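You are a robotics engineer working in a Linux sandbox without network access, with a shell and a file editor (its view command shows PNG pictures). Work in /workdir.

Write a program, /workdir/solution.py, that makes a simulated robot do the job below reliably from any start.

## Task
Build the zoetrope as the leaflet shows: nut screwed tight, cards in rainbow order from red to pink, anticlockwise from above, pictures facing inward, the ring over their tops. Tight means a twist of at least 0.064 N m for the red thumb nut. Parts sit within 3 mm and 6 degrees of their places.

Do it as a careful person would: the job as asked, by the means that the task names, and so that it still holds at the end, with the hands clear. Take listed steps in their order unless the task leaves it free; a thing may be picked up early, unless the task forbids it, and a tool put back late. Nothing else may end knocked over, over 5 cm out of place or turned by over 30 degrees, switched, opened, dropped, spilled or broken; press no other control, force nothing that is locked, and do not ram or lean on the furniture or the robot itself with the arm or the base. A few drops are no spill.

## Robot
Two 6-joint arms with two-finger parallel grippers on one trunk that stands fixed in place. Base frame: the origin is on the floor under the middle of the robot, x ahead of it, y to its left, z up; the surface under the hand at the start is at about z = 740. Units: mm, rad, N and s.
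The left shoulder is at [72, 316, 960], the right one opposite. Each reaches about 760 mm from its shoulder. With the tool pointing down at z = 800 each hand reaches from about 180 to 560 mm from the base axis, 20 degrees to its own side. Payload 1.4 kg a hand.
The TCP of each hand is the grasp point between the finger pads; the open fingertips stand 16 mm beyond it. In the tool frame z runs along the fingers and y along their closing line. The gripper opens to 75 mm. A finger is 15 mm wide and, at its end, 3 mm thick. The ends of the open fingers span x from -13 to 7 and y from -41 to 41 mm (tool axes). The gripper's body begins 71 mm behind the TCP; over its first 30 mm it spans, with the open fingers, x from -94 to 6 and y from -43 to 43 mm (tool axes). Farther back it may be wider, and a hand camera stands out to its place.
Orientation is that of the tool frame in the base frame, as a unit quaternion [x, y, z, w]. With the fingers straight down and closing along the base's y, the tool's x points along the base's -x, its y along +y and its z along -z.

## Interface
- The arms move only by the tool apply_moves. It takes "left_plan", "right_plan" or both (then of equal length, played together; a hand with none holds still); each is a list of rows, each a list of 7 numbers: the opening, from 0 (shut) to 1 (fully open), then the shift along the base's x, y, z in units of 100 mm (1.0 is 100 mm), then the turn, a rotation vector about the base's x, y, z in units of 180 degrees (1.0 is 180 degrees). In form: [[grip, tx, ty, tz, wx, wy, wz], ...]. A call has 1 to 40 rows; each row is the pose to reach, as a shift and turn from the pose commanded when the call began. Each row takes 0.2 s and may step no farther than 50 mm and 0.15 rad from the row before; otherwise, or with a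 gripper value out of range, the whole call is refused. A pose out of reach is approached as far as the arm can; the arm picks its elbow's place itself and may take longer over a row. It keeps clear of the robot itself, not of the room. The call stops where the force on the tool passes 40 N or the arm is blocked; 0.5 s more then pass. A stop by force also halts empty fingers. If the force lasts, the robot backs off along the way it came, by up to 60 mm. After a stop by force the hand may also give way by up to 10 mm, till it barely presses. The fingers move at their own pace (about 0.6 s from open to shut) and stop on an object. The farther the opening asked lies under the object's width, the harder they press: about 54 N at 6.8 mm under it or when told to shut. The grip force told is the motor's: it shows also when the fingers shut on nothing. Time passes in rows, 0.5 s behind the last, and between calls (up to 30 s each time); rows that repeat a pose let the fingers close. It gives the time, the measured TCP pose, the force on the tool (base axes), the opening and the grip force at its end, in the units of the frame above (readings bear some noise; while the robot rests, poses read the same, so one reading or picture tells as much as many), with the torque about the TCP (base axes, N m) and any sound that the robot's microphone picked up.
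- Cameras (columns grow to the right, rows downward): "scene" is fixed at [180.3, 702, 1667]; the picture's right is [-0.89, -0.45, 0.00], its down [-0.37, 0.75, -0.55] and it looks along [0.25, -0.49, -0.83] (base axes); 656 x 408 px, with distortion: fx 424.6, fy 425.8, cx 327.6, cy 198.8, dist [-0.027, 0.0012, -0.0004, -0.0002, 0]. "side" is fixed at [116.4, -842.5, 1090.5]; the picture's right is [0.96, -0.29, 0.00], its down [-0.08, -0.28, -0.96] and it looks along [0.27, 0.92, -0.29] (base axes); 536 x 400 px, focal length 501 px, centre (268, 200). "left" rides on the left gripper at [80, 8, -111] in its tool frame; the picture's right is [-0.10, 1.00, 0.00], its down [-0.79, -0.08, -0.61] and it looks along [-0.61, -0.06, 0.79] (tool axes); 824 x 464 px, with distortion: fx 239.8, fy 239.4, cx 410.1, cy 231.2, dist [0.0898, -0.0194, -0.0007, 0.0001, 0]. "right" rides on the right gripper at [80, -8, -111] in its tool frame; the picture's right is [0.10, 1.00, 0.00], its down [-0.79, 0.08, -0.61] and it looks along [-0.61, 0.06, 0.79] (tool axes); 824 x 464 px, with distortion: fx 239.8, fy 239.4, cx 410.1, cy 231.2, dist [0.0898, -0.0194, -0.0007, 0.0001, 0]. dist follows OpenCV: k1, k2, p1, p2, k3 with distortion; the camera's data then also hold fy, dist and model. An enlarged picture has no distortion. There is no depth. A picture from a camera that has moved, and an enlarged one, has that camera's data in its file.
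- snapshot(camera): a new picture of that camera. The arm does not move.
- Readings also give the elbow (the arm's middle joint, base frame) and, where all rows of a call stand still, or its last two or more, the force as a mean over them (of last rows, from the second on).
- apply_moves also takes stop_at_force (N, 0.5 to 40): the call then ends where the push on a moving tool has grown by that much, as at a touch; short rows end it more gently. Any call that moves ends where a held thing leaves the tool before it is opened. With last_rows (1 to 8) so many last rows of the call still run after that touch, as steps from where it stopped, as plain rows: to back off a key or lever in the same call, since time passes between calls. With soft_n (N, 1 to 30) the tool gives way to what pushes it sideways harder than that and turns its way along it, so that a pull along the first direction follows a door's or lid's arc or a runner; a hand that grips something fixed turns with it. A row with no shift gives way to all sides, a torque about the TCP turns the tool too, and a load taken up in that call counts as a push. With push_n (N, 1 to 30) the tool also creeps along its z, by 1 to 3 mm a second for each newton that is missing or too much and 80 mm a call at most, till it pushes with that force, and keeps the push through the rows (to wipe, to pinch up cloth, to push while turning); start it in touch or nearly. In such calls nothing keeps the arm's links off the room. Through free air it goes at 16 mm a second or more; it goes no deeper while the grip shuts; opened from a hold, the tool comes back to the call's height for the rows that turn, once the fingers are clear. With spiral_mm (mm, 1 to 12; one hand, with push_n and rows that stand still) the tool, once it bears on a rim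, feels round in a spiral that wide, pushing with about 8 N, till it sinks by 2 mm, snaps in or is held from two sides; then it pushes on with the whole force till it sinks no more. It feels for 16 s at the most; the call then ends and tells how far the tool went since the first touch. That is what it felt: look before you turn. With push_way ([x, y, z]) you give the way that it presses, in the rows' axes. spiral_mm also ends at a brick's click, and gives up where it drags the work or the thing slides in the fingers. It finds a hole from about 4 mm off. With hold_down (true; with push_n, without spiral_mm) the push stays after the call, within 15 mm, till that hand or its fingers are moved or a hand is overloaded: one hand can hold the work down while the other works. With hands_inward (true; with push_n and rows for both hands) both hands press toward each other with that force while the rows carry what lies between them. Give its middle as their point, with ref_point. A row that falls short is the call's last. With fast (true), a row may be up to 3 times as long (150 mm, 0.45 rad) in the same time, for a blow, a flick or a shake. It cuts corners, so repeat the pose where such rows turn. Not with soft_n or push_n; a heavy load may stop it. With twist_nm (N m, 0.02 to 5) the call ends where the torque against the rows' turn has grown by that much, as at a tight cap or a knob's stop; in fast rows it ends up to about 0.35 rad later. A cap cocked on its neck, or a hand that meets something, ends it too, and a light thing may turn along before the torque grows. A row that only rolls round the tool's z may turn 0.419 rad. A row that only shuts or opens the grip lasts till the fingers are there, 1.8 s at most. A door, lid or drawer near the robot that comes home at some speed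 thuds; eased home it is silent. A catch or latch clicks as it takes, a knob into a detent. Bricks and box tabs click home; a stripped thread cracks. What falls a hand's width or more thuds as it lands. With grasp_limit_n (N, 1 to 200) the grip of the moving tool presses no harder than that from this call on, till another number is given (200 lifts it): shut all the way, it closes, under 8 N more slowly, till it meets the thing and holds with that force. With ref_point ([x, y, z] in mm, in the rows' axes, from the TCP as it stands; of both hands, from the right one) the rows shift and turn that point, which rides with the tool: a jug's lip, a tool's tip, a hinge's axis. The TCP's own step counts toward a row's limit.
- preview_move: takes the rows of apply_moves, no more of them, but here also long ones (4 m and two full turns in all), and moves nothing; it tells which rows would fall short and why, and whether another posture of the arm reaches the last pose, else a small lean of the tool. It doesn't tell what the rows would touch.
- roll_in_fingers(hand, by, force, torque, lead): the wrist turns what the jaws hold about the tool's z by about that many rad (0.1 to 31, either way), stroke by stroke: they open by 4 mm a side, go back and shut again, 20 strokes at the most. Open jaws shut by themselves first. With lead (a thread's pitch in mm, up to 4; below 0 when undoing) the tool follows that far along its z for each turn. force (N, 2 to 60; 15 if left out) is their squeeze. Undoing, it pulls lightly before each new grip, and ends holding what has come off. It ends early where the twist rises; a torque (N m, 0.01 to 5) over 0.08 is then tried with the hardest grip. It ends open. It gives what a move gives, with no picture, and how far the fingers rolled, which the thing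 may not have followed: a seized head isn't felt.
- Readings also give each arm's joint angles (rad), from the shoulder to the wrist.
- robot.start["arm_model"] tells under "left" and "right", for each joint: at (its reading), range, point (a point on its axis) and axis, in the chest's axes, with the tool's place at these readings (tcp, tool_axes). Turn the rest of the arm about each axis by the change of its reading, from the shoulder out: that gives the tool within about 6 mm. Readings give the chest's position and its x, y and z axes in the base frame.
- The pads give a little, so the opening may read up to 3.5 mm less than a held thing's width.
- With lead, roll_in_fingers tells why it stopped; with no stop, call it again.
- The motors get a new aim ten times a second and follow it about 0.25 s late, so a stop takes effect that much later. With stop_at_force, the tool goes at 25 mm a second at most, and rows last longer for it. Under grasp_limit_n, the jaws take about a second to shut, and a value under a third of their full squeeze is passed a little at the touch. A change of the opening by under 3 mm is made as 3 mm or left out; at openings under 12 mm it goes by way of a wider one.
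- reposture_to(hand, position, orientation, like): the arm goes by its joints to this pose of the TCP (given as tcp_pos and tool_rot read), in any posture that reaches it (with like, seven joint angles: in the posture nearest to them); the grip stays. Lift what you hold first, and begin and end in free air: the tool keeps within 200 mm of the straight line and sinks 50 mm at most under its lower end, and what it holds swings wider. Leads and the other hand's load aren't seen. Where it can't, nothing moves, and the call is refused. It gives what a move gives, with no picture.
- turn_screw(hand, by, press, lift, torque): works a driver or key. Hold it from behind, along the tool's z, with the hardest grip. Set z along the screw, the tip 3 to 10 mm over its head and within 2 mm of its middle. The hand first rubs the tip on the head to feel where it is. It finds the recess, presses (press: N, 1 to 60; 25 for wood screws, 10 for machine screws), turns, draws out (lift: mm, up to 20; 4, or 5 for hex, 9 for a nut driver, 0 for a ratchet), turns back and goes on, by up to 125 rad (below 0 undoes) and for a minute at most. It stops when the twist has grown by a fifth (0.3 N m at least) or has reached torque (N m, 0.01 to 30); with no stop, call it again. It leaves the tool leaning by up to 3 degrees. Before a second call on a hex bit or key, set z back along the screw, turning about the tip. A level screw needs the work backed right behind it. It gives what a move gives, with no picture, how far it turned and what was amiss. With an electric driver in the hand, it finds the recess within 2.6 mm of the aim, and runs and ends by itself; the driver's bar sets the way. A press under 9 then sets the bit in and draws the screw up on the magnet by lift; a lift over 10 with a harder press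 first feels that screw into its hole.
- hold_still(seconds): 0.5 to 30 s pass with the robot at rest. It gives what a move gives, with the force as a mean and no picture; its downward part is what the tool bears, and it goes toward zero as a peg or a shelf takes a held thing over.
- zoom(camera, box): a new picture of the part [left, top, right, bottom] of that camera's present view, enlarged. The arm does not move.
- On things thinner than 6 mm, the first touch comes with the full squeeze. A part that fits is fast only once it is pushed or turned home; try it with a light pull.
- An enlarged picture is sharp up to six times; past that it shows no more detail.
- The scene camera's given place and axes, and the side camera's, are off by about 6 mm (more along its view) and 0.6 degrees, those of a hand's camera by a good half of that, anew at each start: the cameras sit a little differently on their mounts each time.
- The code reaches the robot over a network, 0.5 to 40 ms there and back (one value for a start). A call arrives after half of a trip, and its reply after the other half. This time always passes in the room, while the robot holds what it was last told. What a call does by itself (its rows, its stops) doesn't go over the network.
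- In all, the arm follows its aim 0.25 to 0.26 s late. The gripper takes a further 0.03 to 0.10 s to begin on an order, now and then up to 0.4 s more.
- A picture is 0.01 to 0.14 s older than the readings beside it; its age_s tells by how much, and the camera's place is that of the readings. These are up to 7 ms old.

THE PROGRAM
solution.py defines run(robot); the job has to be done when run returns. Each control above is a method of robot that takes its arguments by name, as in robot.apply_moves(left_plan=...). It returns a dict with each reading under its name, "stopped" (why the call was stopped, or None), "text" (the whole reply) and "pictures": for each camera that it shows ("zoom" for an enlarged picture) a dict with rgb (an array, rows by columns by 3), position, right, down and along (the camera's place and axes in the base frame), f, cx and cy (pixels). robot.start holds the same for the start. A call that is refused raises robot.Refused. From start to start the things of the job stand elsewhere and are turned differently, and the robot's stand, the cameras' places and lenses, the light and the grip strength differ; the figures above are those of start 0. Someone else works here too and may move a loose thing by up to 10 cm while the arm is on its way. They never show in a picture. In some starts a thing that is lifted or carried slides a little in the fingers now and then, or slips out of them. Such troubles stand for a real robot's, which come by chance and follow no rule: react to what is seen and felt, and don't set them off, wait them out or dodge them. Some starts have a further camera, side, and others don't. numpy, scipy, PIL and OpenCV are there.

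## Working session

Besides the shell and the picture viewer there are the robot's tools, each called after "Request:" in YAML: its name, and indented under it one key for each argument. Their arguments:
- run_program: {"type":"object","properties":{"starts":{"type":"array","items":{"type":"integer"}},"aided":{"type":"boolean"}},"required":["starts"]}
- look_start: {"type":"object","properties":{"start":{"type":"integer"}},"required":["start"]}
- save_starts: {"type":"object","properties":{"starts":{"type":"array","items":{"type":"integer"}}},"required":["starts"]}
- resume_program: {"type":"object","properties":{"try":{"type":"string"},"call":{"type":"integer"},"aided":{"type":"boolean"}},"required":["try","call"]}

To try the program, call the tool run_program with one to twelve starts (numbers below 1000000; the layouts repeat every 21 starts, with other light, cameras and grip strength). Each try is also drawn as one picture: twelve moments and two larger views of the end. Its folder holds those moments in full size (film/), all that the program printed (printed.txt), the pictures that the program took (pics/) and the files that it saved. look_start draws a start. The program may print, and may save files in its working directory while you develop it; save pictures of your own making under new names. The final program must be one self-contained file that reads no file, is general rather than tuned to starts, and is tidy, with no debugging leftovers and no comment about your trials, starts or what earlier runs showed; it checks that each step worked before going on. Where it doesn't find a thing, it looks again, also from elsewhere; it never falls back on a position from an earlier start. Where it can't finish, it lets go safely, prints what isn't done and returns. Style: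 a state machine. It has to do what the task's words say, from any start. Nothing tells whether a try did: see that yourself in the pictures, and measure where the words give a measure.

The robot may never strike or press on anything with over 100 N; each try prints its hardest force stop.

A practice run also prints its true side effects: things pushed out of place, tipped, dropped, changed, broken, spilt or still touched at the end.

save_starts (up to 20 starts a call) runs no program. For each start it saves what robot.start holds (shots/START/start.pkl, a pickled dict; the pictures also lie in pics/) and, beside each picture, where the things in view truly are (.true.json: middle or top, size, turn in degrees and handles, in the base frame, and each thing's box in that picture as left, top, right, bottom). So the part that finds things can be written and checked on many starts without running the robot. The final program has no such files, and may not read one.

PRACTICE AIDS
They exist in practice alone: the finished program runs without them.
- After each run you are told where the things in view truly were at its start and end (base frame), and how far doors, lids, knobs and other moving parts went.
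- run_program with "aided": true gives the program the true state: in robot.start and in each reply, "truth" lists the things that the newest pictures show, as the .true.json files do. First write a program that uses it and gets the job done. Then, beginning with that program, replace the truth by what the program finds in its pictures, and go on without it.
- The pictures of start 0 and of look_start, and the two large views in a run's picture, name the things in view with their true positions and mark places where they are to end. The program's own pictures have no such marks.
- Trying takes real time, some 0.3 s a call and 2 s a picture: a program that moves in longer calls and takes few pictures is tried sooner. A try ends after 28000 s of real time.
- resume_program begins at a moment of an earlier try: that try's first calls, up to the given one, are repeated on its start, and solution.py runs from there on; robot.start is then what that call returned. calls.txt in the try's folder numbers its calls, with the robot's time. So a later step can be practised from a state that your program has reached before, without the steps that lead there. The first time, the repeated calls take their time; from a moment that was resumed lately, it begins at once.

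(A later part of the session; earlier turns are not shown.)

```bash
cd /workdir && cat src/30_chart.py src/40_calibration.py
```

```text
# ---------------------------------------------------------------- finding things by colour

CELL = 3.0
GRID = np.stack(np.broadcast_arrays(np.arange(240, 830, CELL)[:, None], np.arange(-560, 800, CELL), TABLE + 8), -1)
# From logarithms of red, green and blue to a tone: red over green, green over blue, brightness.
TO_TONE = np.array([[1, -1, 0], [0, 1, -1], [1 / 3, 1 / 3, 1 / 3]]).T
# Tones of the materials against the table's: lower and upper bounds.
MATERIALS = {
    "table": ((-0.05, -0.09, -0.8), (0.06, 0.09, 0.5)),
    "wood": ((0.14, 0.10, -0.8), (0.42, 0.48, 0.6)),
    "brass": ((0.04, 0.42, -1.6), (0.42, 2.5, 0.6)),
    "red": ((0.55, -0.6, -1.6), (2.5, 0.2, 0.5)),
    "white": ((-0.2, -0.36, -0.6), (-0.05, -0.13, 0.9)),
    "black": ((-0.25, -0.55, -3.0), (0.02, -0.12, -0.65)),
}


def table_tone(tones, start):
    """The commonest tone near a first guess."""
    centre = np.array(start[:2])
    for width in (0.15, 0.1, 0.06, 0.04, 0.03):
        weights = np.exp(-0.5 * ((tones[:, :2] - centre) ** 2).sum(1) / width ** 2) + 1e-12
        centre = weights @ tones[:, :2] / weights.sum()
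    return np.r_[centre, np.percentile(tones[weights >= 0.5 * weights.max(), 2], 60)]


def is_made_of(material, tones):
    low, high = MATERIALS[material]
    return ((tones > low) & (tones < high)).all(-1)


def annulus(inner, outer):
    span = np.arange(-math.ceil(outer / CELL), math.ceil(outer / CELL) + 1) * CELL
    radii = np.hypot(span[:, None], span)
    return ((radii >= inner) & (radii <= outer)).astype(np.float32)


def peaks(score, least, spacing):
    """Places and heights of the highest separate peaks."""
    score, found = score.copy(), []
    while score.max() > least and len(found) < 6:
        place = GRID[np.unravel_index(score.argmax(), score.shape)]
        distances = np.linalg.norm(GRID - place, axis=-1)
        top = (distances < spacing / 2) & (score > 0.92 * score.max())
        found.append((GRID[top].mean(0), float(score.max())))
        score[distances < spacing] = 0
    return found


class Chart:
    """A picture laid flat on the table, sorted by material."""

    def __init__(self, picture, height=0.0):
        colours, self.shown = picture.colours(GRID + height * UP)
        self.tones = colours @ TO_TONE
        middle = self.shown & (GRID[..., 0] > 320) & (GRID[..., 0] < 640)
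        rays = picture.pose[:3, 3] - GRID
        self.steepness = (rays[..., 2] / np.linalg.norm(rays, axis=-1)) ** 4
        if middle.sum() > 300:
            picture.arm.table_tone = table_tone(self.tones[middle][::3], picture.arm.table_tone)
        self.tones -= picture.arm.table_tone

    def share(self, material, kernel):
        """The material's share under a kernel, and how much of the kernel is in view."""
        kernel = kernel / kernel.sum()
        matter = (is_made_of(material, self.tones) & self.shown).astype(np.float32)
        total, seen = (cv2.filter2D(m, -1, kernel, borderType=cv2.BORDER_CONSTANT)
                       for m in (matter, self.shown.astype(np.float32)))
        return total / np.maximum(seen, 0.05), seen

    def find(self, kind, least, bare=True):
        """Where a round thing lies, on the bare table or among others."""
        material, inner, outer = kind.material, kind.inner, kind.outer
        inside, seen = self.share(material, annulus(inner, outer))
        around, around_seen = self.share("table", annulus(outer + 12, outer + 24))
        beyond = self.share(material, annulus(outer + 2, outer + 14))[0]
        score = (inside - beyond) * (np.clip(around / 0.6, 0, 1) ** 2 if bare else 1)
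        score *= np.clip(seen / 0.7, 0, 1) * np.clip(around_seen / 0.5, 0, 1)
        return peaks(score, least, max(24.0, 1.5 * outer))


# ---------------------------------------------------------------- telling the cards apart

# The cards in rainbow order, with their tones against white.
RAINBOW = {"red": (1.1, 0.13), "orange": (0.64, 1.07), "yellow": (0.21, 1.3), "green": (-0.59, 0.68),
           "teal": (-0.87, 0.0), "blue": (-0.3, -0.55), "purple": (0.5, -0.75), "pink": (0.5, -0.2)}
WHITE = np.array([-0.1, -0.22])
FACE = box_corners(np.arange(-15, 16, 3), (0,), np.arange(21, 80, 2))


def read_face(card, pictures, things):
    """A card's tone, and a number that is above zero if its picture faces its y."""
    readings, weights = [np.zeros(3)], [1e-9]
    for picture in pictures:
        colours, shown = picture.screened_by(things, card).colours(carry(card.pose, FACE))
        if shown.mean() > 0.9:
            eye = carry(inverse(card.pose), picture.pose[:3, 3]) - FACE.mean(0)
            tones = (colours[shown] @ TO_TONE - picture.arm.table_tone)[:, :2] - WHITE
            strength = np.linalg.norm(tones, axis=1)
            pictured = np.median(strength) < 0.55 * np.percentile(strength, 96)
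            side = np.sign(eye[1]) * (1 if pictured else -1)
            readings.append(np.r_[tones[strength >= np.percentile(strength, 93)].mean(0), side])
            weights.append((1e5 * abs(eye[1]) / np.linalg.norm(eye) ** 3) ** 3)
    reading = np.average(readings, 0, weights)
    return reading[:2], reading[2]


def name_cards(cards, pictures, things):
    """Gives each card its colour and turns its frame to its picture."""
    tones, sides = zip(*(read_face(card, pictures, things) for card in cards))
    misses = np.linalg.norm(np.array(tones)[:, None] - np.array(list(RAINBOW.values())), axis=-1)
    for index, choice in zip(*linear_sum_assignment(misses ** 2)):
        card, colour = cards[index], list(RAINBOW)[choice]
        if misses[index, choice] > 0.6 * np.linalg.norm(RAINBOW[colour]) or abs(sides[index]) < 0.3:
            raise Trouble(f"the {colour} card is not clearly seen")
        card.colour, card.label = colour, colour + " card"
        card.pose = card.pose @ upright(0, 0, 0, 0 if sides[index] > 0 else math.pi)


def card_change(colour):
    """How the colour changes from a card to the pale things behind it."""
    change = np.linalg.solve(TO_TONE.T, np.r_[np.array([0.1, 0.15]) - RAINBOW[colour], 0])
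    return 1.2 * change / np.linalg.norm(change)
# ---------------------------------------------------------------- calibration

# How far a single view may stray from the calibrated arm.
VIEW_SPREAD = np.r_[[0.7] * 3, [0.15 * DEG] * 3]
ROUND_PARTS = {"stand": 1, "turntable": 1, "ring": 1, "nut": 1, "collar": 2}


class Adjustment:
    """Fits both arms' faults and the things' places on the table to many pictures at once."""

    def __init__(self, arms, pictures):
        self.arms, self.pictures = arms, pictures
        self.strays = np.zeros((len(pictures), 6))
        self.slopes = [self.fault_slopes(picture) for picture in pictures]

    @staticmethod
    def camera(picture, faults=None):
        return picture.arm.tool(picture.joints, faults) @ picture.arm.camera_in_tool(faults)

    def fault_slopes(self, picture):
        back, size = inverse(self.camera(picture)), FAULT_SPREAD * 0.01
        moved = [back @ self.camera(picture, picture.arm.faults + change) for change in np.diag(size)]
        return np.array([difference(np.eye(4), pose) for pose in moved]).T / size

    def relocate(self):
        for picture, stray in zip(self.pictures, self.strays):
            picture.locate()
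            picture.pose = picture.pose @ nudge(stray)

    def improve(self, things, sightings, tolerance):
        """One step of robust least squares on sightings given as (picture, thing, sighting)."""
        count = len(FAULT_SPREAD)
        spread = np.r_[np.tile(FAULT_SPREAD, 2), np.tile(VIEW_SPREAD, len(self.pictures)),
                       np.ravel([(100, 100, 0.1 if thing.name == "rack" else 1e-4) for thing in things])]
        state = np.r_[self.arms[0].faults, self.arms[1].faults, self.strays.ravel(), np.zeros(3 * len(things))]
        matrix, vector = np.diag(1 / spread ** 2), state / spread ** 2
        first_thing = 2 * count + self.strays.size
        for view, index, sighting in sightings:
            picture = self.pictures[view]
            in_camera = inverse(picture.pose) @ things[index].pose
            a, b = sighting.normal_equations(in_camera, tolerance)
            by_camera = -into_frame(in_camera)
            slopes = np.c_[by_camera @ self.slopes[view], by_camera, np.eye(6)[:, [0, 1, 5]]]
            terms = np.r_[self.arms.index(picture.arm) * count + np.arange(count),
                          2 * count + 6 * view + np.arange(6), first_thing + 3 * index + np.arange(3)]
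            matrix[np.ix_(terms, terms)] += slopes.T @ a @ slopes
            vector[terms] += slopes.T @ b
        state = state - np.linalg.solve(matrix, vector)
        self.arms[0].faults, self.arms[1].faults = state[:count], state[count:2 * count]
        self.strays = state[2 * count:first_thing].reshape(-1, 6)
        for thing, (x, y, yaw) in zip(things, state[first_thing:].reshape(-1, 3)):
            thing.pose = thing.pose @ upright(x, y, 0, yaw)
        self.relocate()

    def fit_edges(self, things, reaches):
        """Tells, for each thing, how many of its edge points were met."""
        for reach in reaches:
            sightings = []
            for (view, picture), (index, thing) in itertools.product(enumerate(self.pictures), enumerate(things)):
                sighting = Sighting.of_edges(picture, inverse(picture.pose) @ thing.pose, thing.kind.outlines, reach)
                if len(sighting.points) >= max(6, 0.4 * sighting.expected):
                    sightings.append((view, index, sighting))
            for tolerance in (reach / 1.5, reach / 3):
                self.improve(things, sightings, tolerance)
        hits = np.zeros(len(things))
        for view, index, sighting in sightings:
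            hits[index] += sighting.hits(inverse(self.pictures[view].pose) @ things[index].pose, 1.0)
        return hits


def clusters(spots, radius):
    """Middles and weights of the groups among (place, score) pairs, the best first."""
    spots, groups = list(spots), []
    while spots:
        places, weights = np.array([p for p, _ in spots]), np.array([s for _, s in spots]) ** 3
        near = np.linalg.norm(places[:, None] - places, axis=-1) < radius
        members = near[np.argmax(near @ weights)]
        groups.append((np.average(places[members], 0, weights[members]), weights[members].sum()))
        spots = [spot for spot, taken in zip(spots, members) if not taken]
    return groups


def find_racks(charts, stand):
    """The long wooden bars."""
    weights = [chart.shown * chart.steepness for chart in charts]
    votes = [is_made_of("wood", chart.tones) * 1.0 - is_made_of("table", chart.tones) for chart in charts]
    evidence = (sum(w * v for w, v in zip(weights, votes)) / (sum(weights) + 0.05)).astype(np.float32)
    evidence[np.linalg.norm(GRID - stand.place, axis=-1) < 75] = -1
    span = np.arange(-54, 55) * CELL
    angles, scores = np.arange(0, 180, 3) * DEG, []
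    for angle in angles:
        along = np.abs(span[:, None] * math.cos(angle) + span * math.sin(angle))
        across = np.abs(span * math.cos(angle) - span[:, None] * math.sin(angle))
        inside, rim = (along < 135) & (across < 25), (along < 155) & (across < 40)
        kernel = (inside * 2.0 - rim) / inside.sum()
        scores.append(cv2.filter2D(evidence, -1, kernel.astype(np.float32), borderType=cv2.BORDER_CONSTANT))
    best, turned = np.max(scores, 0), np.argmax(scores, 0)
    racks = []
    while len(racks) < 2 and best.max() > 0.5:
        index = np.unravel_index(best.argmax(), best.shape)
        racks.append(Thing("rack", upright(*GRID[index][:2], TABLE, angles[turned[index]])))
        local = np.abs(carry(inverse(racks[-1].pose), GRID))
        best[(local[..., 0] < 220) & (local[..., 1] < 50)] = 0
    return racks


def calibrate(arms, pictures):
    """Calibrates both arms on the things that the pictures show, and returns those things."""
    adjustment = Adjustment(arms, pictures)
    charts = [Chart(picture) for picture in pictures]
    things, sightings = [], []
    for name in ("stand", "turntable", "ring", "nut"):
        spots = [(view, *spot) for view, chart in enumerate(charts) for spot in chart.find(KINDS[name], 0.4)[:1]]
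        for middle, _ in clusters([spot[1:] for spot in spots], 90)[:1]:
            sightings += [(view, len(things), Sighting.of_middle(pictures[view], pictures[view].pixel_of(place)))
                          for view, place, _ in spots if apart(place, middle) < 130]
            things.append(Thing(name, upright(*middle[:2])))
    for tolerance in (40, 25, 15, 10, 7, 5, 4):
        adjustment.improve(things, sightings, tolerance)
    adjustment.fit_edges(things, (14, 9, 6))
    charts, things = [Chart(picture) for picture in pictures], []
    for name, count in ROUND_PARTS.items():
        spots = [spot for chart in charts for spot in chart.find(KINDS[name], 0.55)]
        things += [Thing(name, upright(*middle[:2])) for middle, _ in clusters(spots, 20)[:count]]
    if things and things[0].name == "stand":
        things += find_racks(charts, things[0])
    hits = adjustment.fit_edges(things, (8, 5, 3, 2))
    return [thing for thing, count in zip(things, hits) if count >= 12]


def calibrate_fingers(arm, picture):
    """Finds where the camera sits against the fingers."""
    fit = Fit(picture, np.eye(4), finger_outlines(picture.opening), [3.0] * 3 + [1e-4] * 3, 6, None,
              arm.camera_in_tool())
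    if fit.share > 0.4:
        arm.camera_shift = arm.camera_shift - fit.pose[:3, 3]
    return fit.share > 0.4
```

```bash
cd /workdir && cat src/50_bench.py src/55_hands.py
```

```text
# ---------------------------------------------------------------- moving and looking among the things

# Views of the survey: bearing from the arm's base toward its own side, radius, height, tilt, roll.
SURVEY = {
    "left": [(28, 360, 1000, 5, 0), (12, 450, 930, 0, -90), (0, 450, 950, 10, 0), (0, 330, 1000, 0, 0),
             (-30, 400, 925, 0, 85), (-28, 450, 950, 10, 20), (-38, 330, 990, 0, 0), (-48, 430, 930, 0, -40),
             (-22, 440, 925, 0, -80)],
    "right": [(5, 330, 1000, 0, 0), (-5, 440, 925, 0, 85), (-12, 450, 950, 10, 0), (-32, 330, 990, 0, 0),
              (-42, 470, 950, 15, -10), (-48, 430, 930, 0, -40), (-22, 440, 925, 0, -80)],
}
WELL_SEEN = 0.5


def outlines_of(thing):
    return card_outlines(card_change(thing.colour)) if thing.colour else thing.kind.outlines


class Bench:
    """The things on the table, ways for the hands among them, and looks at them."""

    def __init__(self, arms):
        self.arms, self.things = arms, []

    def named(self, name):
        return [thing for thing in self.things if thing.name == name]

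    def nearest_arms(self, point):
        return sorted(self.arms, key=lambda arm: arm.distance(point))

    def obstacles(self, skip=()):
        skip = [*skip, *(arm.load for arm in self.arms)]
        return np.vstack([np.zeros((1, 3))] + [thing.surface for thing in self.things if thing not in skip])

    # -- ways

    @staticmethod
    def gap(solids, pose, obstacles):
        """Least distance of solids that ride on a pose from the obstacles."""
        near = carry(inverse(pose), obstacles[np.linalg.norm(obstacles - pose[:3, 3], axis=1) < 280])
        return min(solid.distance(near).min(initial=100.0) for solid in solids)

    @staticmethod
    def headroom(solids, pose):
        return min(carry(pose, solid.corners)[:, 2].min() for solid in solids) - TABLE

    def travel(self, arm, goal, grip=None):
        """Takes the hand and its load to a pose by the lowest way that is clear."""
        end = arm.solve(goal)
        if end is None:
            raise Trouble(f"the {arm.name} arm cannot reach its next pose")
        self.park(self.arms[1 - self.arms.index(arm)])
        solids, obstacles = list(hand_solids(round(max(arm.opening, grip or 0)))), self.obstacles()
        if arm.load:
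            solids += [Hull(carry(arm.hold, solid.corners)) for solid in arm.load.kind.solids]

        def room(pose):
            return min(self.gap(solids, pose, obstacles), self.headroom(solids, pose) - 12)

        ends = [(pose[:3, 3], room(pose) - 2) for pose in (arm.aimed, goal)]

        def slack(stations):
            poses = [arm.tool(joints) for joints in arm.through(stations, 14)]
            return min((room(pose) - min(18, *(gap + 0.15 * apart(pose[:3, 3], at) for at, gap in ends))
                        for pose in poses), default=0)

        ways = []
        for lift in (0, 25, 50, 80, 110, 140, 180, 220, 260):
            stations = [arm.above(joints, min(arm.aimed[2, 3], goal[2, 3]) + lift) for joints in (arm.aim, end)] + [end]
            ways.append((slack(stations), stations))
            if ways[-1][0] >= 0:
                break
        least, stations = max(ways, key=lambda way: way[0])
        if least < -8:
            raise Trouble(f"the {arm.name} hand has no clear way")
        arm.parked, arm.way_out = False, None
        arm.play(arm.through(stations) or [arm.aim], grip)

    def park(self, arm):
        if not arm.parked:
            goal = arm.drawn_in(arm.polar(arm.side * 45 * DEG, 300, 990))
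            arm.play(arm.through([arm.above(arm.aim, 990), goal]) or [arm.aim])
            arm.parked, arm.way_out = True, None

    def view(self, arm, bearing, radius, z, tilt=0.0, roll=0.0):
        """A picture from high up."""
        self.travel(arm, arm.tool(arm.drawn_in(arm.polar(bearing, radius, z, tilt, roll))), FULL_OPENING)
        return arm.snapshot()

    # -- the survey

    def survey(self, aside):
        """Calibrates the arms and finds all things, with the views turned by an angle."""
        pictures = []
        for arm in self.arms:
            for bearing, radius, z, tilt, roll in SURVEY[arm.name]:
                pictures.append(self.view(arm, arm.side * bearing * DEG + aside, radius, z, tilt * DEG,
                                          arm.side * roll * DEG))
                if len(pictures) % 3 == 1 and not arm.camera_shift.any():
                    calibrate_fingers(arm, arm.close_up(carry(arm.pose, box_corners((-20, 8), (-62, 62), (-45, 28)))))
        for picture in pictures:
            picture.locate()
        self.things = calibrate(self.arms, pictures)
        missing = [name for name, count in {**ROUND_PARTS, "rack": 2}.items() if len(self.named(name)) < count]
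        if missing:
            raise Trouble("not found: " + ", ".join(missing))
        for rack in self.named("rack"):
            arm = self.nearest_arms(rack.place)[0]
            pictures.append(self.view(arm, arm.bearing(rack.place) + aside, arm.distance(rack.place) - 70, 930, 12 * DEG))
            for along in RACK_SLOTS:
                self.things.append(Thing("card", np.eye(4)))
                self.things[-1].join(rack, frame((along, 0, RACK_FLOOR)))
        name_cards(self.named("card"), pictures, self.things)

    # -- looks

    def close_up(self, arm, thing, border=14.0):
        """An enlarged picture of a thing, without what the others hide."""
        if arm.load:
            arm.load.pose = arm.pose @ arm.hold
        middle = thing.surface.mean(0)
        spokes = thing.surface - middle
        spokes *= 1 + border / np.linalg.norm(spokes, axis=1, keepdims=True)
        return arm.close_up(middle + spokes).screened_by(self.things, thing)

    def look(self, arm, thing, reach=8.0):
        """Corrects the pose of a thing, and of all that it stands with. Tells whether it was there."""
        picture = self.close_up(arm, thing, reach + 6)
        spread = (reach, reach, 2.0, 0.005, 0.005, 0.03 if thing.name == "rack" else 1e-4)
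        fit = Fit(picture, level(thing.pose), thing.kind.outlines, spread, reach)
        if thing.name == "turntable" and len(thing.group) > 1 and fit.share > 0.3:
            fit = self.fit_slots(picture, thing, fit)
        if fit.share > WELL_SEEN:
            thing.move_to(fit.pose)
        return fit.share > WELL_SEEN

    def fit_slots(self, picture, turntable, rim):
        """Refines the fit of the mounted turntable on its empty slots."""
        cards = [thing for thing in turntable.group if thing.name == "card"]
        empty = [index for index in range(8) if all(apart(carry(turntable.pose @ slot_pose(index), UP), card.place) > 20
                                                    for card in cards)]
        if not empty:
            return rim
        middles = np.vstack([carry(slot_pose(index), np.outer(np.linspace(-22, 22, 12), (1, 0, 0))) for index in empty])

        def brightness(yaw):
            colours, shown = picture.colours(carry(rim.pose @ upright(0, 0, 0, yaw), middles))
            return colours[shown].mean() if shown.sum() > 2 else np.inf

        yaw = min(np.arange(-4, 4.1, 0.5) * DEG if cards else np.arange(-22, 23) * DEG, key=brightness)
        slots = Fit(picture, rim.pose @ upright(0, 0, 0, yaw), slot_outlines(empty), (1.5, 1.5, 1.5, 0.008, 0.008, 0.03), 2)
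        return slots if slots.share > WELL_SEEN else rim

    def look_at_card(self, arm, card, spread):
        """Corrects the pose of a standing card alone. Tells whether it was there."""
        fit = Fit(self.close_up(arm, card), card.pose, outlines_of(card), spread, 5, pivot=7 * UP)
        if fit.share > WELL_SEEN:
            card.pose = fit.pose
        return fit.share > WELL_SEEN

    def look_at_load(self, arm):
        """Measures how the load sits in the fingers."""
        thing = arm.load
        if thing.colour:
            spread, reach, pivot = (3, 0.4, 1e-3, 0.01, 0.015, 0.003), 4, 75 * UP
        else:
            spread, reach, pivot = (3, 3, 3, 0.02, 0.02, 1e-4), 4, thing.kind.floor * UP
        picture = self.close_up(arm, thing, 10.0)
        fit = Fit(picture, picture.tool @ arm.hold, outlines_of(thing), spread, reach, 0.005, pivot=pivot)
        if fit.share < WELL_SEEN:
            raise Trouble(f"the {thing.label} does not sit well in the fingers")
        arm.hold = inverse(picture.tool) @ fit.pose

    def find_again(self, thing):
        """Looks for a thing that is not where it was, from ever other places."""
        for bearing, short, z in ((0, 90, 960), (14, 140, 980), (-14, 140, 980), (0, 0, 960), (35, 90, 980),
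                                  (-35, 90, 980)):
            for arm in [arm for arm in self.nearest_arms(thing.place) if not arm.load][:1]:
                radius = np.clip(arm.distance(thing.place) - short, 230, 500)
                if self.find_in(self.view(arm, arm.bearing(thing.place) + bearing * DEG, radius, z, 12 * DEG), thing):
                    return
        raise Trouble(f"the {thing.label} is not to be seen")

    def find_in(self, picture, thing):
        """Seeks a thing in a wide picture. Tells whether it was found."""
        height = thing.place[2] if thing is not thing.group[0] else TABLE
        chart = Chart(picture, height - TABLE)
        if thing.name == "rack":
            guesses = [upright(*rack.place, heading(thing.pose[:3, 0]) + wrap(
                heading(rack.pose[:3, 0]) - heading(thing.pose[:3, 0]), math.pi))
                for rack in find_racks([chart], self.named("stand")[0])]
        else:
            guesses = [upright(*place[:2], height, heading(thing.pose[:3, 0]))
                       for place, _ in chart.find(thing.kind, 0.2) + chart.find(thing.kind, 0.3, False)]
        twins = [other for other in self.named(thing.name) if other is not thing]
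        before = thing.pose
        for guess in sorted(guesses, key=lambda pose: apart(pose[:3, 3], thing.place)):
            if all(apart(guess[:3, 3], twin.place) > 20 for twin in twins):
                thing.move_to(guess)
                if self.look(picture.arm, thing, 12.0):
                    return True
        thing.move_to(before)
        return False
# ---------------------------------------------------------------- taking, setting down and dragging

ALL_TILTS = (0, 10, 20, 30, 38, 44)
SWIVELS = (0, 20, -20, 40, -40, 60, -60, 80, -80, 100, -100)
# Where the fingertips press to drag a thing: how far from its middle toward the arm, and how high.
DRAG_SPOTS = {"rack": (12, 18), "turntable": (50, 18), "ring": (69, 16), "stand": (54, 15.5), "collar": (-1, 12),
              "nut": (-1, 14)}
DRAG_PRESS, DRAG_PULL = 6.0, 3.0


def pinch(point, facing, tilt):
    """The tool pose whose pads close on an upright line, with the fingertips down at a point of it."""
    rotation = tool_axes(facing, tilt)
    middle = rotation @ (PAD_X, 0, TIP - 6)
    lowest = (box_corners((-7.1, 5.5), (0,), (TIP,)) @ rotation.T)[:, 2].min()
    return frame(point - np.array([middle[0], middle[1], lowest]), rotation)


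def grasps(arm, thing, pose, tilts):
    """Tool poses that take a thing standing at a pose, the plainest first."""
    point, bearing = carry(pose, thing.kind.floor * UP), arm.bearing(pose[:3, 3])
    if thing.name == "card":
        return [pinch(point, heading(pose[:3, 0]) + back, tilt * DEG) for tilt in tilts for back in (0, math.pi)]
    options = sorted(itertools.product(tilts, SWIVELS), key=lambda option: option[0] + abs(option[1]) / 5)
    if thing.name == "ring":
        return [pinch(carry(upright(*point, bearing + swivel * DEG), (-5.5, side * 69, 0)), bearing + swivel * DEG, tilt * DEG)
                for tilt, swivel in options for side in (-1, 1)]
    return [pinch(point, bearing + swivel * DEG, tilt * DEG) for tilt, swivel in options]


def backed(tool, thing):
    """A grasp drawn back along the fingers until they are well over the thing."""
    return tool @ frame(-max(28.0, thing.kind.height - thing.kind.floor + 16) / -tool[2, 2] * UP)


def span(thing):
    """The opening with which the fingers go round a thing."""
    return thing.kind.width + 18


class Hands(Bench):
    """What the hands do with the things."""

    # -- choosing

    def workable(self, arm, poses, opening, obstacles):
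        """Whether the hand reaches these poses and is clear of everything. An empty hand plans with more to spare."""
        reach, roll, headroom, gap = (2, 1 * DEG, -3, 1) if arm.load else (9, 6 * DEG, 2, 5)
        solids, joints = hand_solids(round(opening)), None
        for pose in poses:
            outward = (pose[:3, 3] - arm.base) * (1, 1, 0) / arm.distance(pose[:3, 3])
            joints = arm.solve(shifted(pose, reach * outward), joints)
            if joints is None or abs(joints[5]) > arm.limits[5, 1] - roll:
                return False
        return all(self.headroom(solids, pose) > headroom and self.gap(solids, pose, obstacles) > gap for pose in poses)

    def holds(self, arm, thing, pose, tilts, obstacles):
        """The workable ways to hold a thing that stands at a pose, as its pose in the tool."""
        if arm.distance(pose[:3, 3]) < 680 + thing.kind.inner:
            for tool in grasps(arm, thing, pose, tilts):
                if self.workable(arm, (tool, raised(tool, 25), backed(tool, thing)), span(thing), obstacles):
                    yield inverse(tool) @ pose

    def setting(self, arm, thing, hold, place, lift, obstacles):
        """A pose at a place in which the arm can set down a round thing from a height, or None."""
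        facing = heading(-inverse(hold)[:3, 0])
        for swivel in SWIVELS:
            pose = upright(*place, arm.bearing(place) + swivel * DEG - facing)
            tool = pose @ inverse(hold)
            if self.workable(arm, (raised(tool, lift), tool), span(thing), obstacles):
                return pose
        return None

    def transfer(self, thing, start, place, lift, tilts, around_start, around_place, arms=None):
        """An arm and a hold that take a round thing from a pose to a place, or None."""
        for arm in arms or self.nearest_arms(start[:3, 3]):
            failed = []
            for hold in self.holds(arm, thing, start, tilts, around_start):
                alike = np.r_[hold[:3, 2], hold[1, 3] / 100]
                if all(np.linalg.norm(alike - other) > 0.05 for other in failed):
                    if self.setting(arm, thing, hold, place, lift, around_place) is not None:
                        return arm, hold
                    failed.append(alike)
        return None

    def free(self, thing, pose, obstacles, margin):
        """Whether a thing at a pose keeps a margin from the obstacles."""
        if thing.name == "rack":
            return self.gap([block(*RACK_SIZE[:2], 95)], pose, obstacles) > margin
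        return np.linalg.norm(obstacles[:, :2] - pose[:2, 3], axis=1).min() > thing.kind.outer + margin

    # -- doing

    def close_on(self, arm, thing, hold, squeeze=200):
        """Goes to a thing, looks at it and shuts the fingers on it."""
        self.travel(arm, backed(thing.pose @ inverse(hold), thing), span(thing) + 8)
        if thing.colour:
            there = self.look_at_card(arm, thing, (4, 4, 1.2, 0.04, 0.008, 0.025))
        else:
            there = self.look(arm, thing)
        if not there:
            self.find_again(next(t for t in thing.group if t.name in ("rack", "turntable")) if thing.colour else thing)
            raise Trouble(f"the {thing.label} was not where it had been")
        tool = level(thing.pose) @ inverse(hold)
        tool[:3, 3] = (thing.pose @ inverse(hold))[:3, 3]
        arm.way_out, arm.grip = backed(tool, thing), span(thing)
        arm.steer(arm.way_out)
        arm.steer(tool)
        if arm.held_up > 6:
            raise Trouble(f"the fingers came down on something at the {thing.label}")
        arm.settle(tool)
        arm.set_grip(0, grasp_limit_n=squeeze)
        self.check_width(arm, thing)

    @staticmethod
    def check_width(arm, thing):
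        if not max(1.2, thing.kind.width - 5) < arm.opening < thing.kind.width + 3:
            raise Trouble(f"the {thing.label} is not between the fingers")

    def pick(self, arm, thing, hold):
        self.close_on(arm, thing, hold)
        thing.leave()
        arm.load, arm.hold = thing, inverse(arm.pose) @ thing.pose
        if thing.colour:
            top = carry(arm.hold, 75 * UP) * (1, 0, 1)
            arm.hold = frame(top, hold[:3, :3]) @ frame(-75 * UP)
        else:
            arm.hold[1, 3] = hold[1, 3]
        arm.way_out = raised(arm.aimed, 25)
        arm.move(arm.way_out, 6.0)
        self.check_width(arm, thing)
        self.look_at_load(arm)

    @staticmethod
    def release(arm):
        """Opens the fingers and draws them back."""
        thing, arm.load = arm.load, None
        thing.pose = level(arm.pose @ arm.hold)
        arm.way_out = backed(arm.pose, thing)
        arm.set_grip(span(thing) - 4)
        arm.move(arm.way_out)

    def put(self, arm, place):
        """Sets the load down on the table."""
        thing = arm.load
        pose = self.setting(arm, thing, arm.hold, place, 20, self.obstacles())
        if pose is None:
            raise Trouble(f"the {thing.label} cannot be set down")
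        self.travel(arm, raised(pose, 20) @ inverse(arm.hold))
        self.look_at_load(arm)
        arm.way_out = arm.aimed
        arm.steer(raised(pose, -2) @ inverse(arm.hold), 5.0)
        self.release(arm)
        thing.pose = thing.resting
        if not self.look(arm, thing):
            self.find_again(thing)

    def drag_way(self, thing, pose, shift, obstacles):
        """An arm and the tool's pose, in the thing's frame, for dragging it from a pose, or None."""
        arm = self.nearest_arms(pose[:3, 3])[0]
        facing = arm.bearing(pose[:3, 3])
        if thing.name == "rack":
            facing += wrap(heading(pose[:3, 1]) - facing, math.pi)
        inset, height = DRAG_SPOTS[thing.name]
        spot = carry(upright(*pose[:3, 3], facing), (-inset, 0, height))
        shares = np.linspace(0, 1, 2 + int(np.linalg.norm(shift) / 20))
        if all(self.free(thing, shifted(pose, share * shift), obstacles, 8) for share in shares[1:]):
            for tilt, roll in itertools.product((22, 30, 38, 46, 54, 60), (90, -90)):
                rotation = tool_axes(facing, tilt * DEG, roll * DEG)
                tool = frame(spot - rotation @ (PAD_X, 0, TIP) + 2.8 * math.sin(tilt * DEG) * UP, rotation)
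                poses = [shifted(tool, share * shift) for share in shares]
                if self.workable(arm, poses + [raised(poses[0], 22), raised(poses[-1], 22)], 8, obstacles):
                    return arm, inverse(pose) @ tool
        return None

    def drag(self, thing, shift):
        """Slides a thing over the table under the shut fingertips."""
        way = self.drag_way(thing, thing.resting, shift, self.obstacles(thing.group))
        if way is None:
            raise Trouble(f"the {thing.label} cannot be dragged")
        arm, touch = way
        self.travel(arm, raised(thing.pose @ touch, 22), 0)
        if not self.look(arm, thing):
            self.find_again(thing)
            raise Trouble(f"the {thing.label} was not where it had been")
        tool, arm.way_out = thing.pose @ touch, arm.aimed
        arm.steer(raised(tool, 3))
        arm.settle(raised(tool, 1.5), 1.5)
        count = math.ceil(np.linalg.norm(shift) / 5)
        path = arm.following(shifted(tool, share * shift) for share in np.linspace(0, 1, count + 1))
        force, ramp = DRAG_PULL * shift / np.linalg.norm(shift) - DRAG_PRESS * UP, np.linspace(0.25, 1, 4)
        arm.way_out = raised(shifted(tool, shift), 22)
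        arm.play([arm.pressing(path[0], share * force) for share in ramp] + [arm.pressing(j, force) for j in path]
                 + [arm.pressing(path[-1], share * force) for share in ramp[::-1]] + path[-1:])
        arm.move(arm.way_out)
        thing.move_to(shifted(thing.pose, shift))
        if not self.look(arm, thing):
            self.find_again(thing)
```

```bash
cd /workdir && sed -n 1,300p src/60_job.py
```

```text
# ---------------------------------------------------------------- the job

# Heights over the table at which the parts come to rest on the spindle, and tilts of the tool for mounting them.
LOWER_COLLAR_SEAT, TURNTABLE_SEAT, UPPER_COLLAR_SEAT, NUT_SEAT, RING_SEAT = 40.0, 52.0, 92.0, 104.5, 128.7
MOUNTING_TILTS = {"collar": (0, 10, 20, 30), "turntable": (20,), "nut": (0,), "ring": (0, 10, 20, 30)}
CARD_TILTS = (0, 12, 24)
CARD_TOP = TURNTABLE_SEAT + DISC_TOP - SLOT_DEPTH + CARD_SIZE[2]
CARD_ORDER = ("blue", "teal", "green", "yellow", "purple", "pink", "red", "orange")
STROKE = 104 * DEG
# Level offsets of further tries at a fit.
SEARCH = [(0, 0), (0, 0), (1.2, 0), (-1.2, 0), (0, 1.2), (0, -1.2), (2.2, 0), (-2.2, 0)]
TRIES_PER_STATE = 6


class Job:
    """The state machine. Each state does one step, checks it and names the next state."""

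    def __init__(self, robot):
        self.hands = Hands([Arm(robot, "left"), Arm(robot, "right")])
        self.state, self.troubles = "survey", 0
        self.site, self.first_slot, self.screwing_arm, self.homes = None, None, None, []

    def run(self):
        while self.state != "done":
            try:
                self.step()
            except Trouble as trouble:
                print(f"{self.state}: {trouble}")
                self.troubles += 1
                if self.troubles >= TRIES_PER_STATE:
                    return self.give_up()
        print("The zoetrope is built.")

    def step(self):
        if self.troubles:
            self.recover()
        self.state, self.troubles = getattr(self, self.state)(), 0

    def recover(self):
        """Brings the hands out of touch, and looks for what they have lost."""
        lost = []
        for arm in self.hands.arms:
            if arm.load and arm.opening < max(1.2, arm.load.kind.width - 5):
                arm.load.pose = level(arm.pose @ arm.hold, TABLE)
                lost, arm.load = lost + [arm.load], None
            if arm.way_out is not None:
                if not arm.load:
                    arm.set_grip(max(arm.grip, arm.opening + 12))
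                way_out, arm.way_out = arm.way_out, None
                arm.move(way_out, 8.0)
        for thing in lost:
            self.hands.find_again(thing)

    def give_up(self):
        print(f"Not done: the step '{self.state}' and those after it.")
        for arm in self.hands.arms:
            try:
                self.recover()
                self.hands.park(arm)
            except Trouble as trouble:
                print(f"The {arm.name} hand is not clear: {trouble}")

    # -- the things

    def part(self, name):
        return self.hands.named(name)[0]

    @property
    def stack(self):
        return self.part("stand").group

    @property
    def anchor(self):
        """The part of the stack that is best seen."""
        if not self.waiting_cards():
            return self.part("nut")
        return self.part("turntable" if self.part("turntable") in self.stack else "stand")

    def axis(self, height):
        """The point of the spindle at a height over the table."""
        return carry(self.part("stand").pose, height * UP)

    def loose(self, name):
        """The parts of a kind that are still to be mounted: one in hand first, then the nearest."""
        held = [arm.load for arm in self.hands.arms]
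        return sorted((thing for thing in self.hands.named(name) if thing not in self.stack),
                      key=lambda thing: (thing not in held, apart(thing.place, self.axis(0))))

    def holder(self, thing):
        return next((arm for arm in self.hands.arms if arm.load is thing), None)

    def look_at_stack(self, arm):
        if not self.hands.look(arm, self.anchor):
            if not self.hands.find_in(arm.snapshot(), self.anchor):
                self.hands.find_again(self.anchor)
            raise Trouble("the stand was not where it had been")

    # -- making room and bringing things within reach

    def choose_site(self):
        """A place for the stand that both arms reach and that few things are near."""
        left, right = self.hands.arms
        racks = np.vstack([rack.surface for rack in self.hands.named("rack")])
        parts = [thing for thing in self.hands.things if thing.name in MOUNTING_TILTS]

        def cost(place):
            room = np.linalg.norm(racks[:, :2] - place[:2], axis=1).min()
            gaps = [apart(place, thing.place) - thing.kind.outer for thing in parts]
            return (10 * max(0, left.distance(place) - 425) + 10 * max(0, right.distance(place) - 500)
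                    + 10 * max(0, 105 - room) + max(0, 150 - room) + sum(60 * (gap < 80) + 25 * (gap < 120) for gap in gaps)
                    + 0.2 * left.distance(place))

        return min(box_corners(range(375, 460, 5), range(-20, 160, 5), (TABLE,)), key=cost)

    def outlook(self, thing):
        """Obstacles round a part at the time when it is mounted, and those apart from the stack."""
        stand, beside = self.part("stand"), self.hands.obstacles([thing, *self.stack])
        middle = self.site if apart(stand.place, self.site) > 40 and len(self.stack) == 1 else stand.place
        shapes = [stand.kind.surface]
        if thing.name != "turntable" and not (len(self.stack) == 1 and thing is self.loose("collar")[0]):
            shapes.append(KINDS["turntable"].surface + TURNTABLE_SEAT * UP)
        if thing.name == "ring":
            shapes.append(lathe((72, 70), (72, CARD_TOP)))
        return np.vstack([beside, np.vstack(shapes) + middle]), beside, middle

    def mounting(self, thing, pose):
        """An arm and a hold that mount a part which lies at a pose, or None."""
        around, beside, middle = self.outlook(thing)
        if not self.hands.free(thing, pose, around, 10):
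            return None
        seat, lift = (RING_SEAT, 29) if thing.name == "ring" else (UPPER_COLLAR_SEAT, 36)
        arms = self.hands.nearest_arms(pose[:3, 3])
        if thing.name == "nut":
            arms = [arm for arm in arms if arm.distance(middle) < 440]
        return arms and self.hands.transfer(thing, pose, middle + seat * UP, lift, MOUNTING_TILTS[thing.name], around,
                                            beside, arms) or None

    def prepare(self, thing):
        """Brings a part to where it can be taken for mounting. Returns the arm and the hold for that."""
        for _ in range(4):
            way = self.mounting(thing, thing.resting)
            if way:
                return way
            self.bring(thing)
        raise Trouble(f"the {thing.label} cannot be made ready")

    def bring(self, thing):
        """Carries a part to a better place, or drags it nearer if no hand can take it."""
        hands, around = self.hands, self.hands.obstacles([thing])
        if not self.within_grasp(thing, thing.resting, around):
            return self.draw_near(thing, around)
        outlook = self.outlook(thing)[0]
        spots = [place for place in box_corners(range(280, 600, 15), range(-420, 320, 15), (TABLE,))
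                 if place[0] - thing.kind.outer > 315 and hands.free(thing, frame(place), outlook, 30)
                 and hands.free(thing, frame(place), around, 25) and apart(place, thing.place) > 15]
        for place in sorted(spots, key=lambda place: apart(place, thing.place)):
            outward = (place - hands.nearest_arms(place)[0].base) * (0.04, 0.04, 0)
            if self.mounting(thing, frame(place + outward)) and self.mounting(thing, frame(place)):
                way = hands.transfer(thing, thing.resting, place, 20, ALL_TILTS, around, around)
                if way:
                    hands.pick(way[0], thing, way[1])
                    return hands.put(way[0], place)
        raise Trouble(f"there is no better place for the {thing.label}")

    def within_grasp(self, thing, pose, around):
        return any(any(True for _ in self.hands.holds(arm, thing, pose, ALL_TILTS, around)) for arm in self.hands.arms)

    def draw_near(self, thing, around):
        """Drags a part by the shortest way to where a hand can take it."""
        pose = thing.resting
        homeward = self.hands.nearest_arms(thing.place)[0].bearing(thing.place) + math.pi
        for length, aside in itertools.product(range(30, 150, 20), (0, 30, -30, 60, -60, 100, -100, 140, -140, 180)):
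            shift = turn((0, 0, homeward + aside * DEG)) @ (length, 0, 0)
            if self.within_grasp(thing, shifted(pose, 0.6 * shift), around) and self.hands.drag_way(thing, pose, shift, around):
                return self.hands.drag(thing, shift)
        raise Trouble(f"the {thing.label} is out of reach")

    def fetch(self, thing):
        """Gets a part into a hand for mounting, and returns that arm."""
        if not self.holder(thing):
            arm, hold = self.prepare(thing)
            self.hands.pick(arm, thing, hold)
        return self.holder(thing)

    def set_aside(self, keep=None):
        """Sets down whatever a hand holds but `keep`, at the nearest free place."""
        for arm in self.hands.arms:
            if arm.load and arm.load is not keep:
                thing, around = arm.load, self.hands.obstacles()
                spots = box_corners(range(280, 600, 15), range(-420, 320, 15), (TABLE,))
                for place in sorted(spots, key=lambda place: apart(place, arm.pose[:3, 3])):
                    if (place[0] - thing.kind.outer > 315 and self.hands.free(thing, frame(place), around, 25)
                            and self.hands.setting(arm, thing, arm.hold, place, 20, around) is not None):
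                        self.hands.put(arm, place)
                        break
                else:
                    raise Trouble(f"there is no room to set the {thing.label} down")

    # -- states up to the nut

    def survey(self):
        self.hands.survey((0, 7, -7, 4, -4, 10)[self.troubles] * DEG)
        self.homes = [(rack, rack.place.copy()) for rack in self.hands.named("rack")]
        return "place_stand"

    def place_stand(self):
        hands, stand = self.hands, self.part("stand")
        self.set_aside(stand)
        if not self.holder(stand):
            self.site = self.choose_site()
            for thing in [thing for thing in hands.things if thing.name in MOUNTING_TILTS]:
                if apart(thing.place, self.site) < thing.kind.outer + stand.kind.outer + 16:
                    self.bring(thing)
            around = hands.obstacles([stand])
            if not self.within_grasp(stand, stand.resting, around):
                self.draw_near(stand, around)
            way = hands.transfer(stand, stand.resting, self.site, 20, ALL_TILTS, around, around)
            if not way:
                raise Trouble("no hand can carry the stand")
            hands.pick(way[0], stand, way[1])
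        hands.put(self.holder(stand), self.site)
        if apart(stand.place, self.site) > 15:
            raise Trouble("the stand is not at its site")
        return "mount_lower_collar"

    def mount_lower_collar(self):
        self.slide_on(self.loose("collar")[0], LOWER_COLLAR_SEAT)
        return "make_room"

    def make_room(self):
        """Parts that the turntable would overhang are moved before it goes on."""
        self.set_aside()
        for name in ("collar", "nut", "ring"):
            self.prepare(self.loose(name)[0])
        return "mount_turntable"

    def mount_turntable(self):
        self.slide_on(self.part("turntable"), TURNTABLE_SEAT)
        return "mount_upper_collar"

    def mount_upper_collar(self):
        self.slide_on(self.loose("collar")[0], UPPER_COLLAR_SEAT)
        return "start_nut"

    def hover(self, arm, yaw, height, offset=(0, 0)):
        """Centres the load over the spindle at a height, by looks at both."""
        for _ in range(4):
            self.hands.look_at_load(arm)
            self.look_at_stack(arm)
            pose = upright(*(self.axis(height) + (*offset, 0)), yaw)
            miss = difference(arm.pose @ arm.hold, pose)
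            if math.hypot(*miss[:2]) < 0.5 and abs(miss[2]) < 2:
                break
            arm.settle(pose @ inverse(arm.hold), 0.5)

    def slide_on(self, thing, seat):
        """Puts a collar or the turntable on the spindle and lets it down to its seat."""
        hands = self.hands
        self.set_aside(thing)
        arm = self.fetch(thing)
        pose = hands.setting(arm, thing, arm.hold, self.axis(seat), SPINDLE_TIP + 13 - seat, hands.obstacles(self.stack))
        if pose is None:
            self.set_aside()
            raise Trouble(f"the {thing.label} does not reach the spindle as it is held")
        hands.travel(arm, raised(pose, SPINDLE_TIP + 13 - seat) @ inverse(arm.hold))
        for offset in SEARCH:
            self.hover(arm, heading(pose[:3, 0]), SPINDLE_TIP + 5, offset)
            arm.way_out = raised(arm.aimed, 5)
            if self.let_down(arm, seat + 3):
                break
            arm.move(arm.way_out, 6.0)
        else:
            raise Trouble(f"the {thing.label} does not go onto the spindle")
        hands.release(arm)
        thing.join(self.part("stand"), frame(seat * UP))
        if not self.is_seated(arm, thing):
            raise Trouble(f"the {thing.label} is not on its seat")

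    def let_down(self, arm, height):
        """Lowers the load along the spindle in growing steps. Tells whether nothing held it up."""
        free = arm.held_up
        for step in (12, 6, 12, 25, 25, 25):
            rest = (arm.pose @ arm.hold)[2, 3] - self.axis(height)[2]
            if rest > 1.5:
                arm.move_by(-min(step, rest) * UP, 4.0 if step < 20 else 8.0)
            if arm.held_up - free > 4.5:
                return rest - min(step, rest) + arm.held_up - free < 5
        return True

    def is_seated(self, arm, thing):
        """Whether a part on the spindle is seen at the height where it belongs."""
        self.look_at_stack(arm)
        if thing is self.anchor:
            return abs(self.axis(0)[2] - TABLE) < 5
        fit = Fit(self.hands.close_up(arm, thing), thing.pose, thing.kind.outlines, (0.5, 0.5, 5, 0.002, 0.002, 1e-4), 4)
        return fit.share > 0.35 and abs(fit.step[2]) < 4

    # -- the nut

    def nut_height(self, arm):
```

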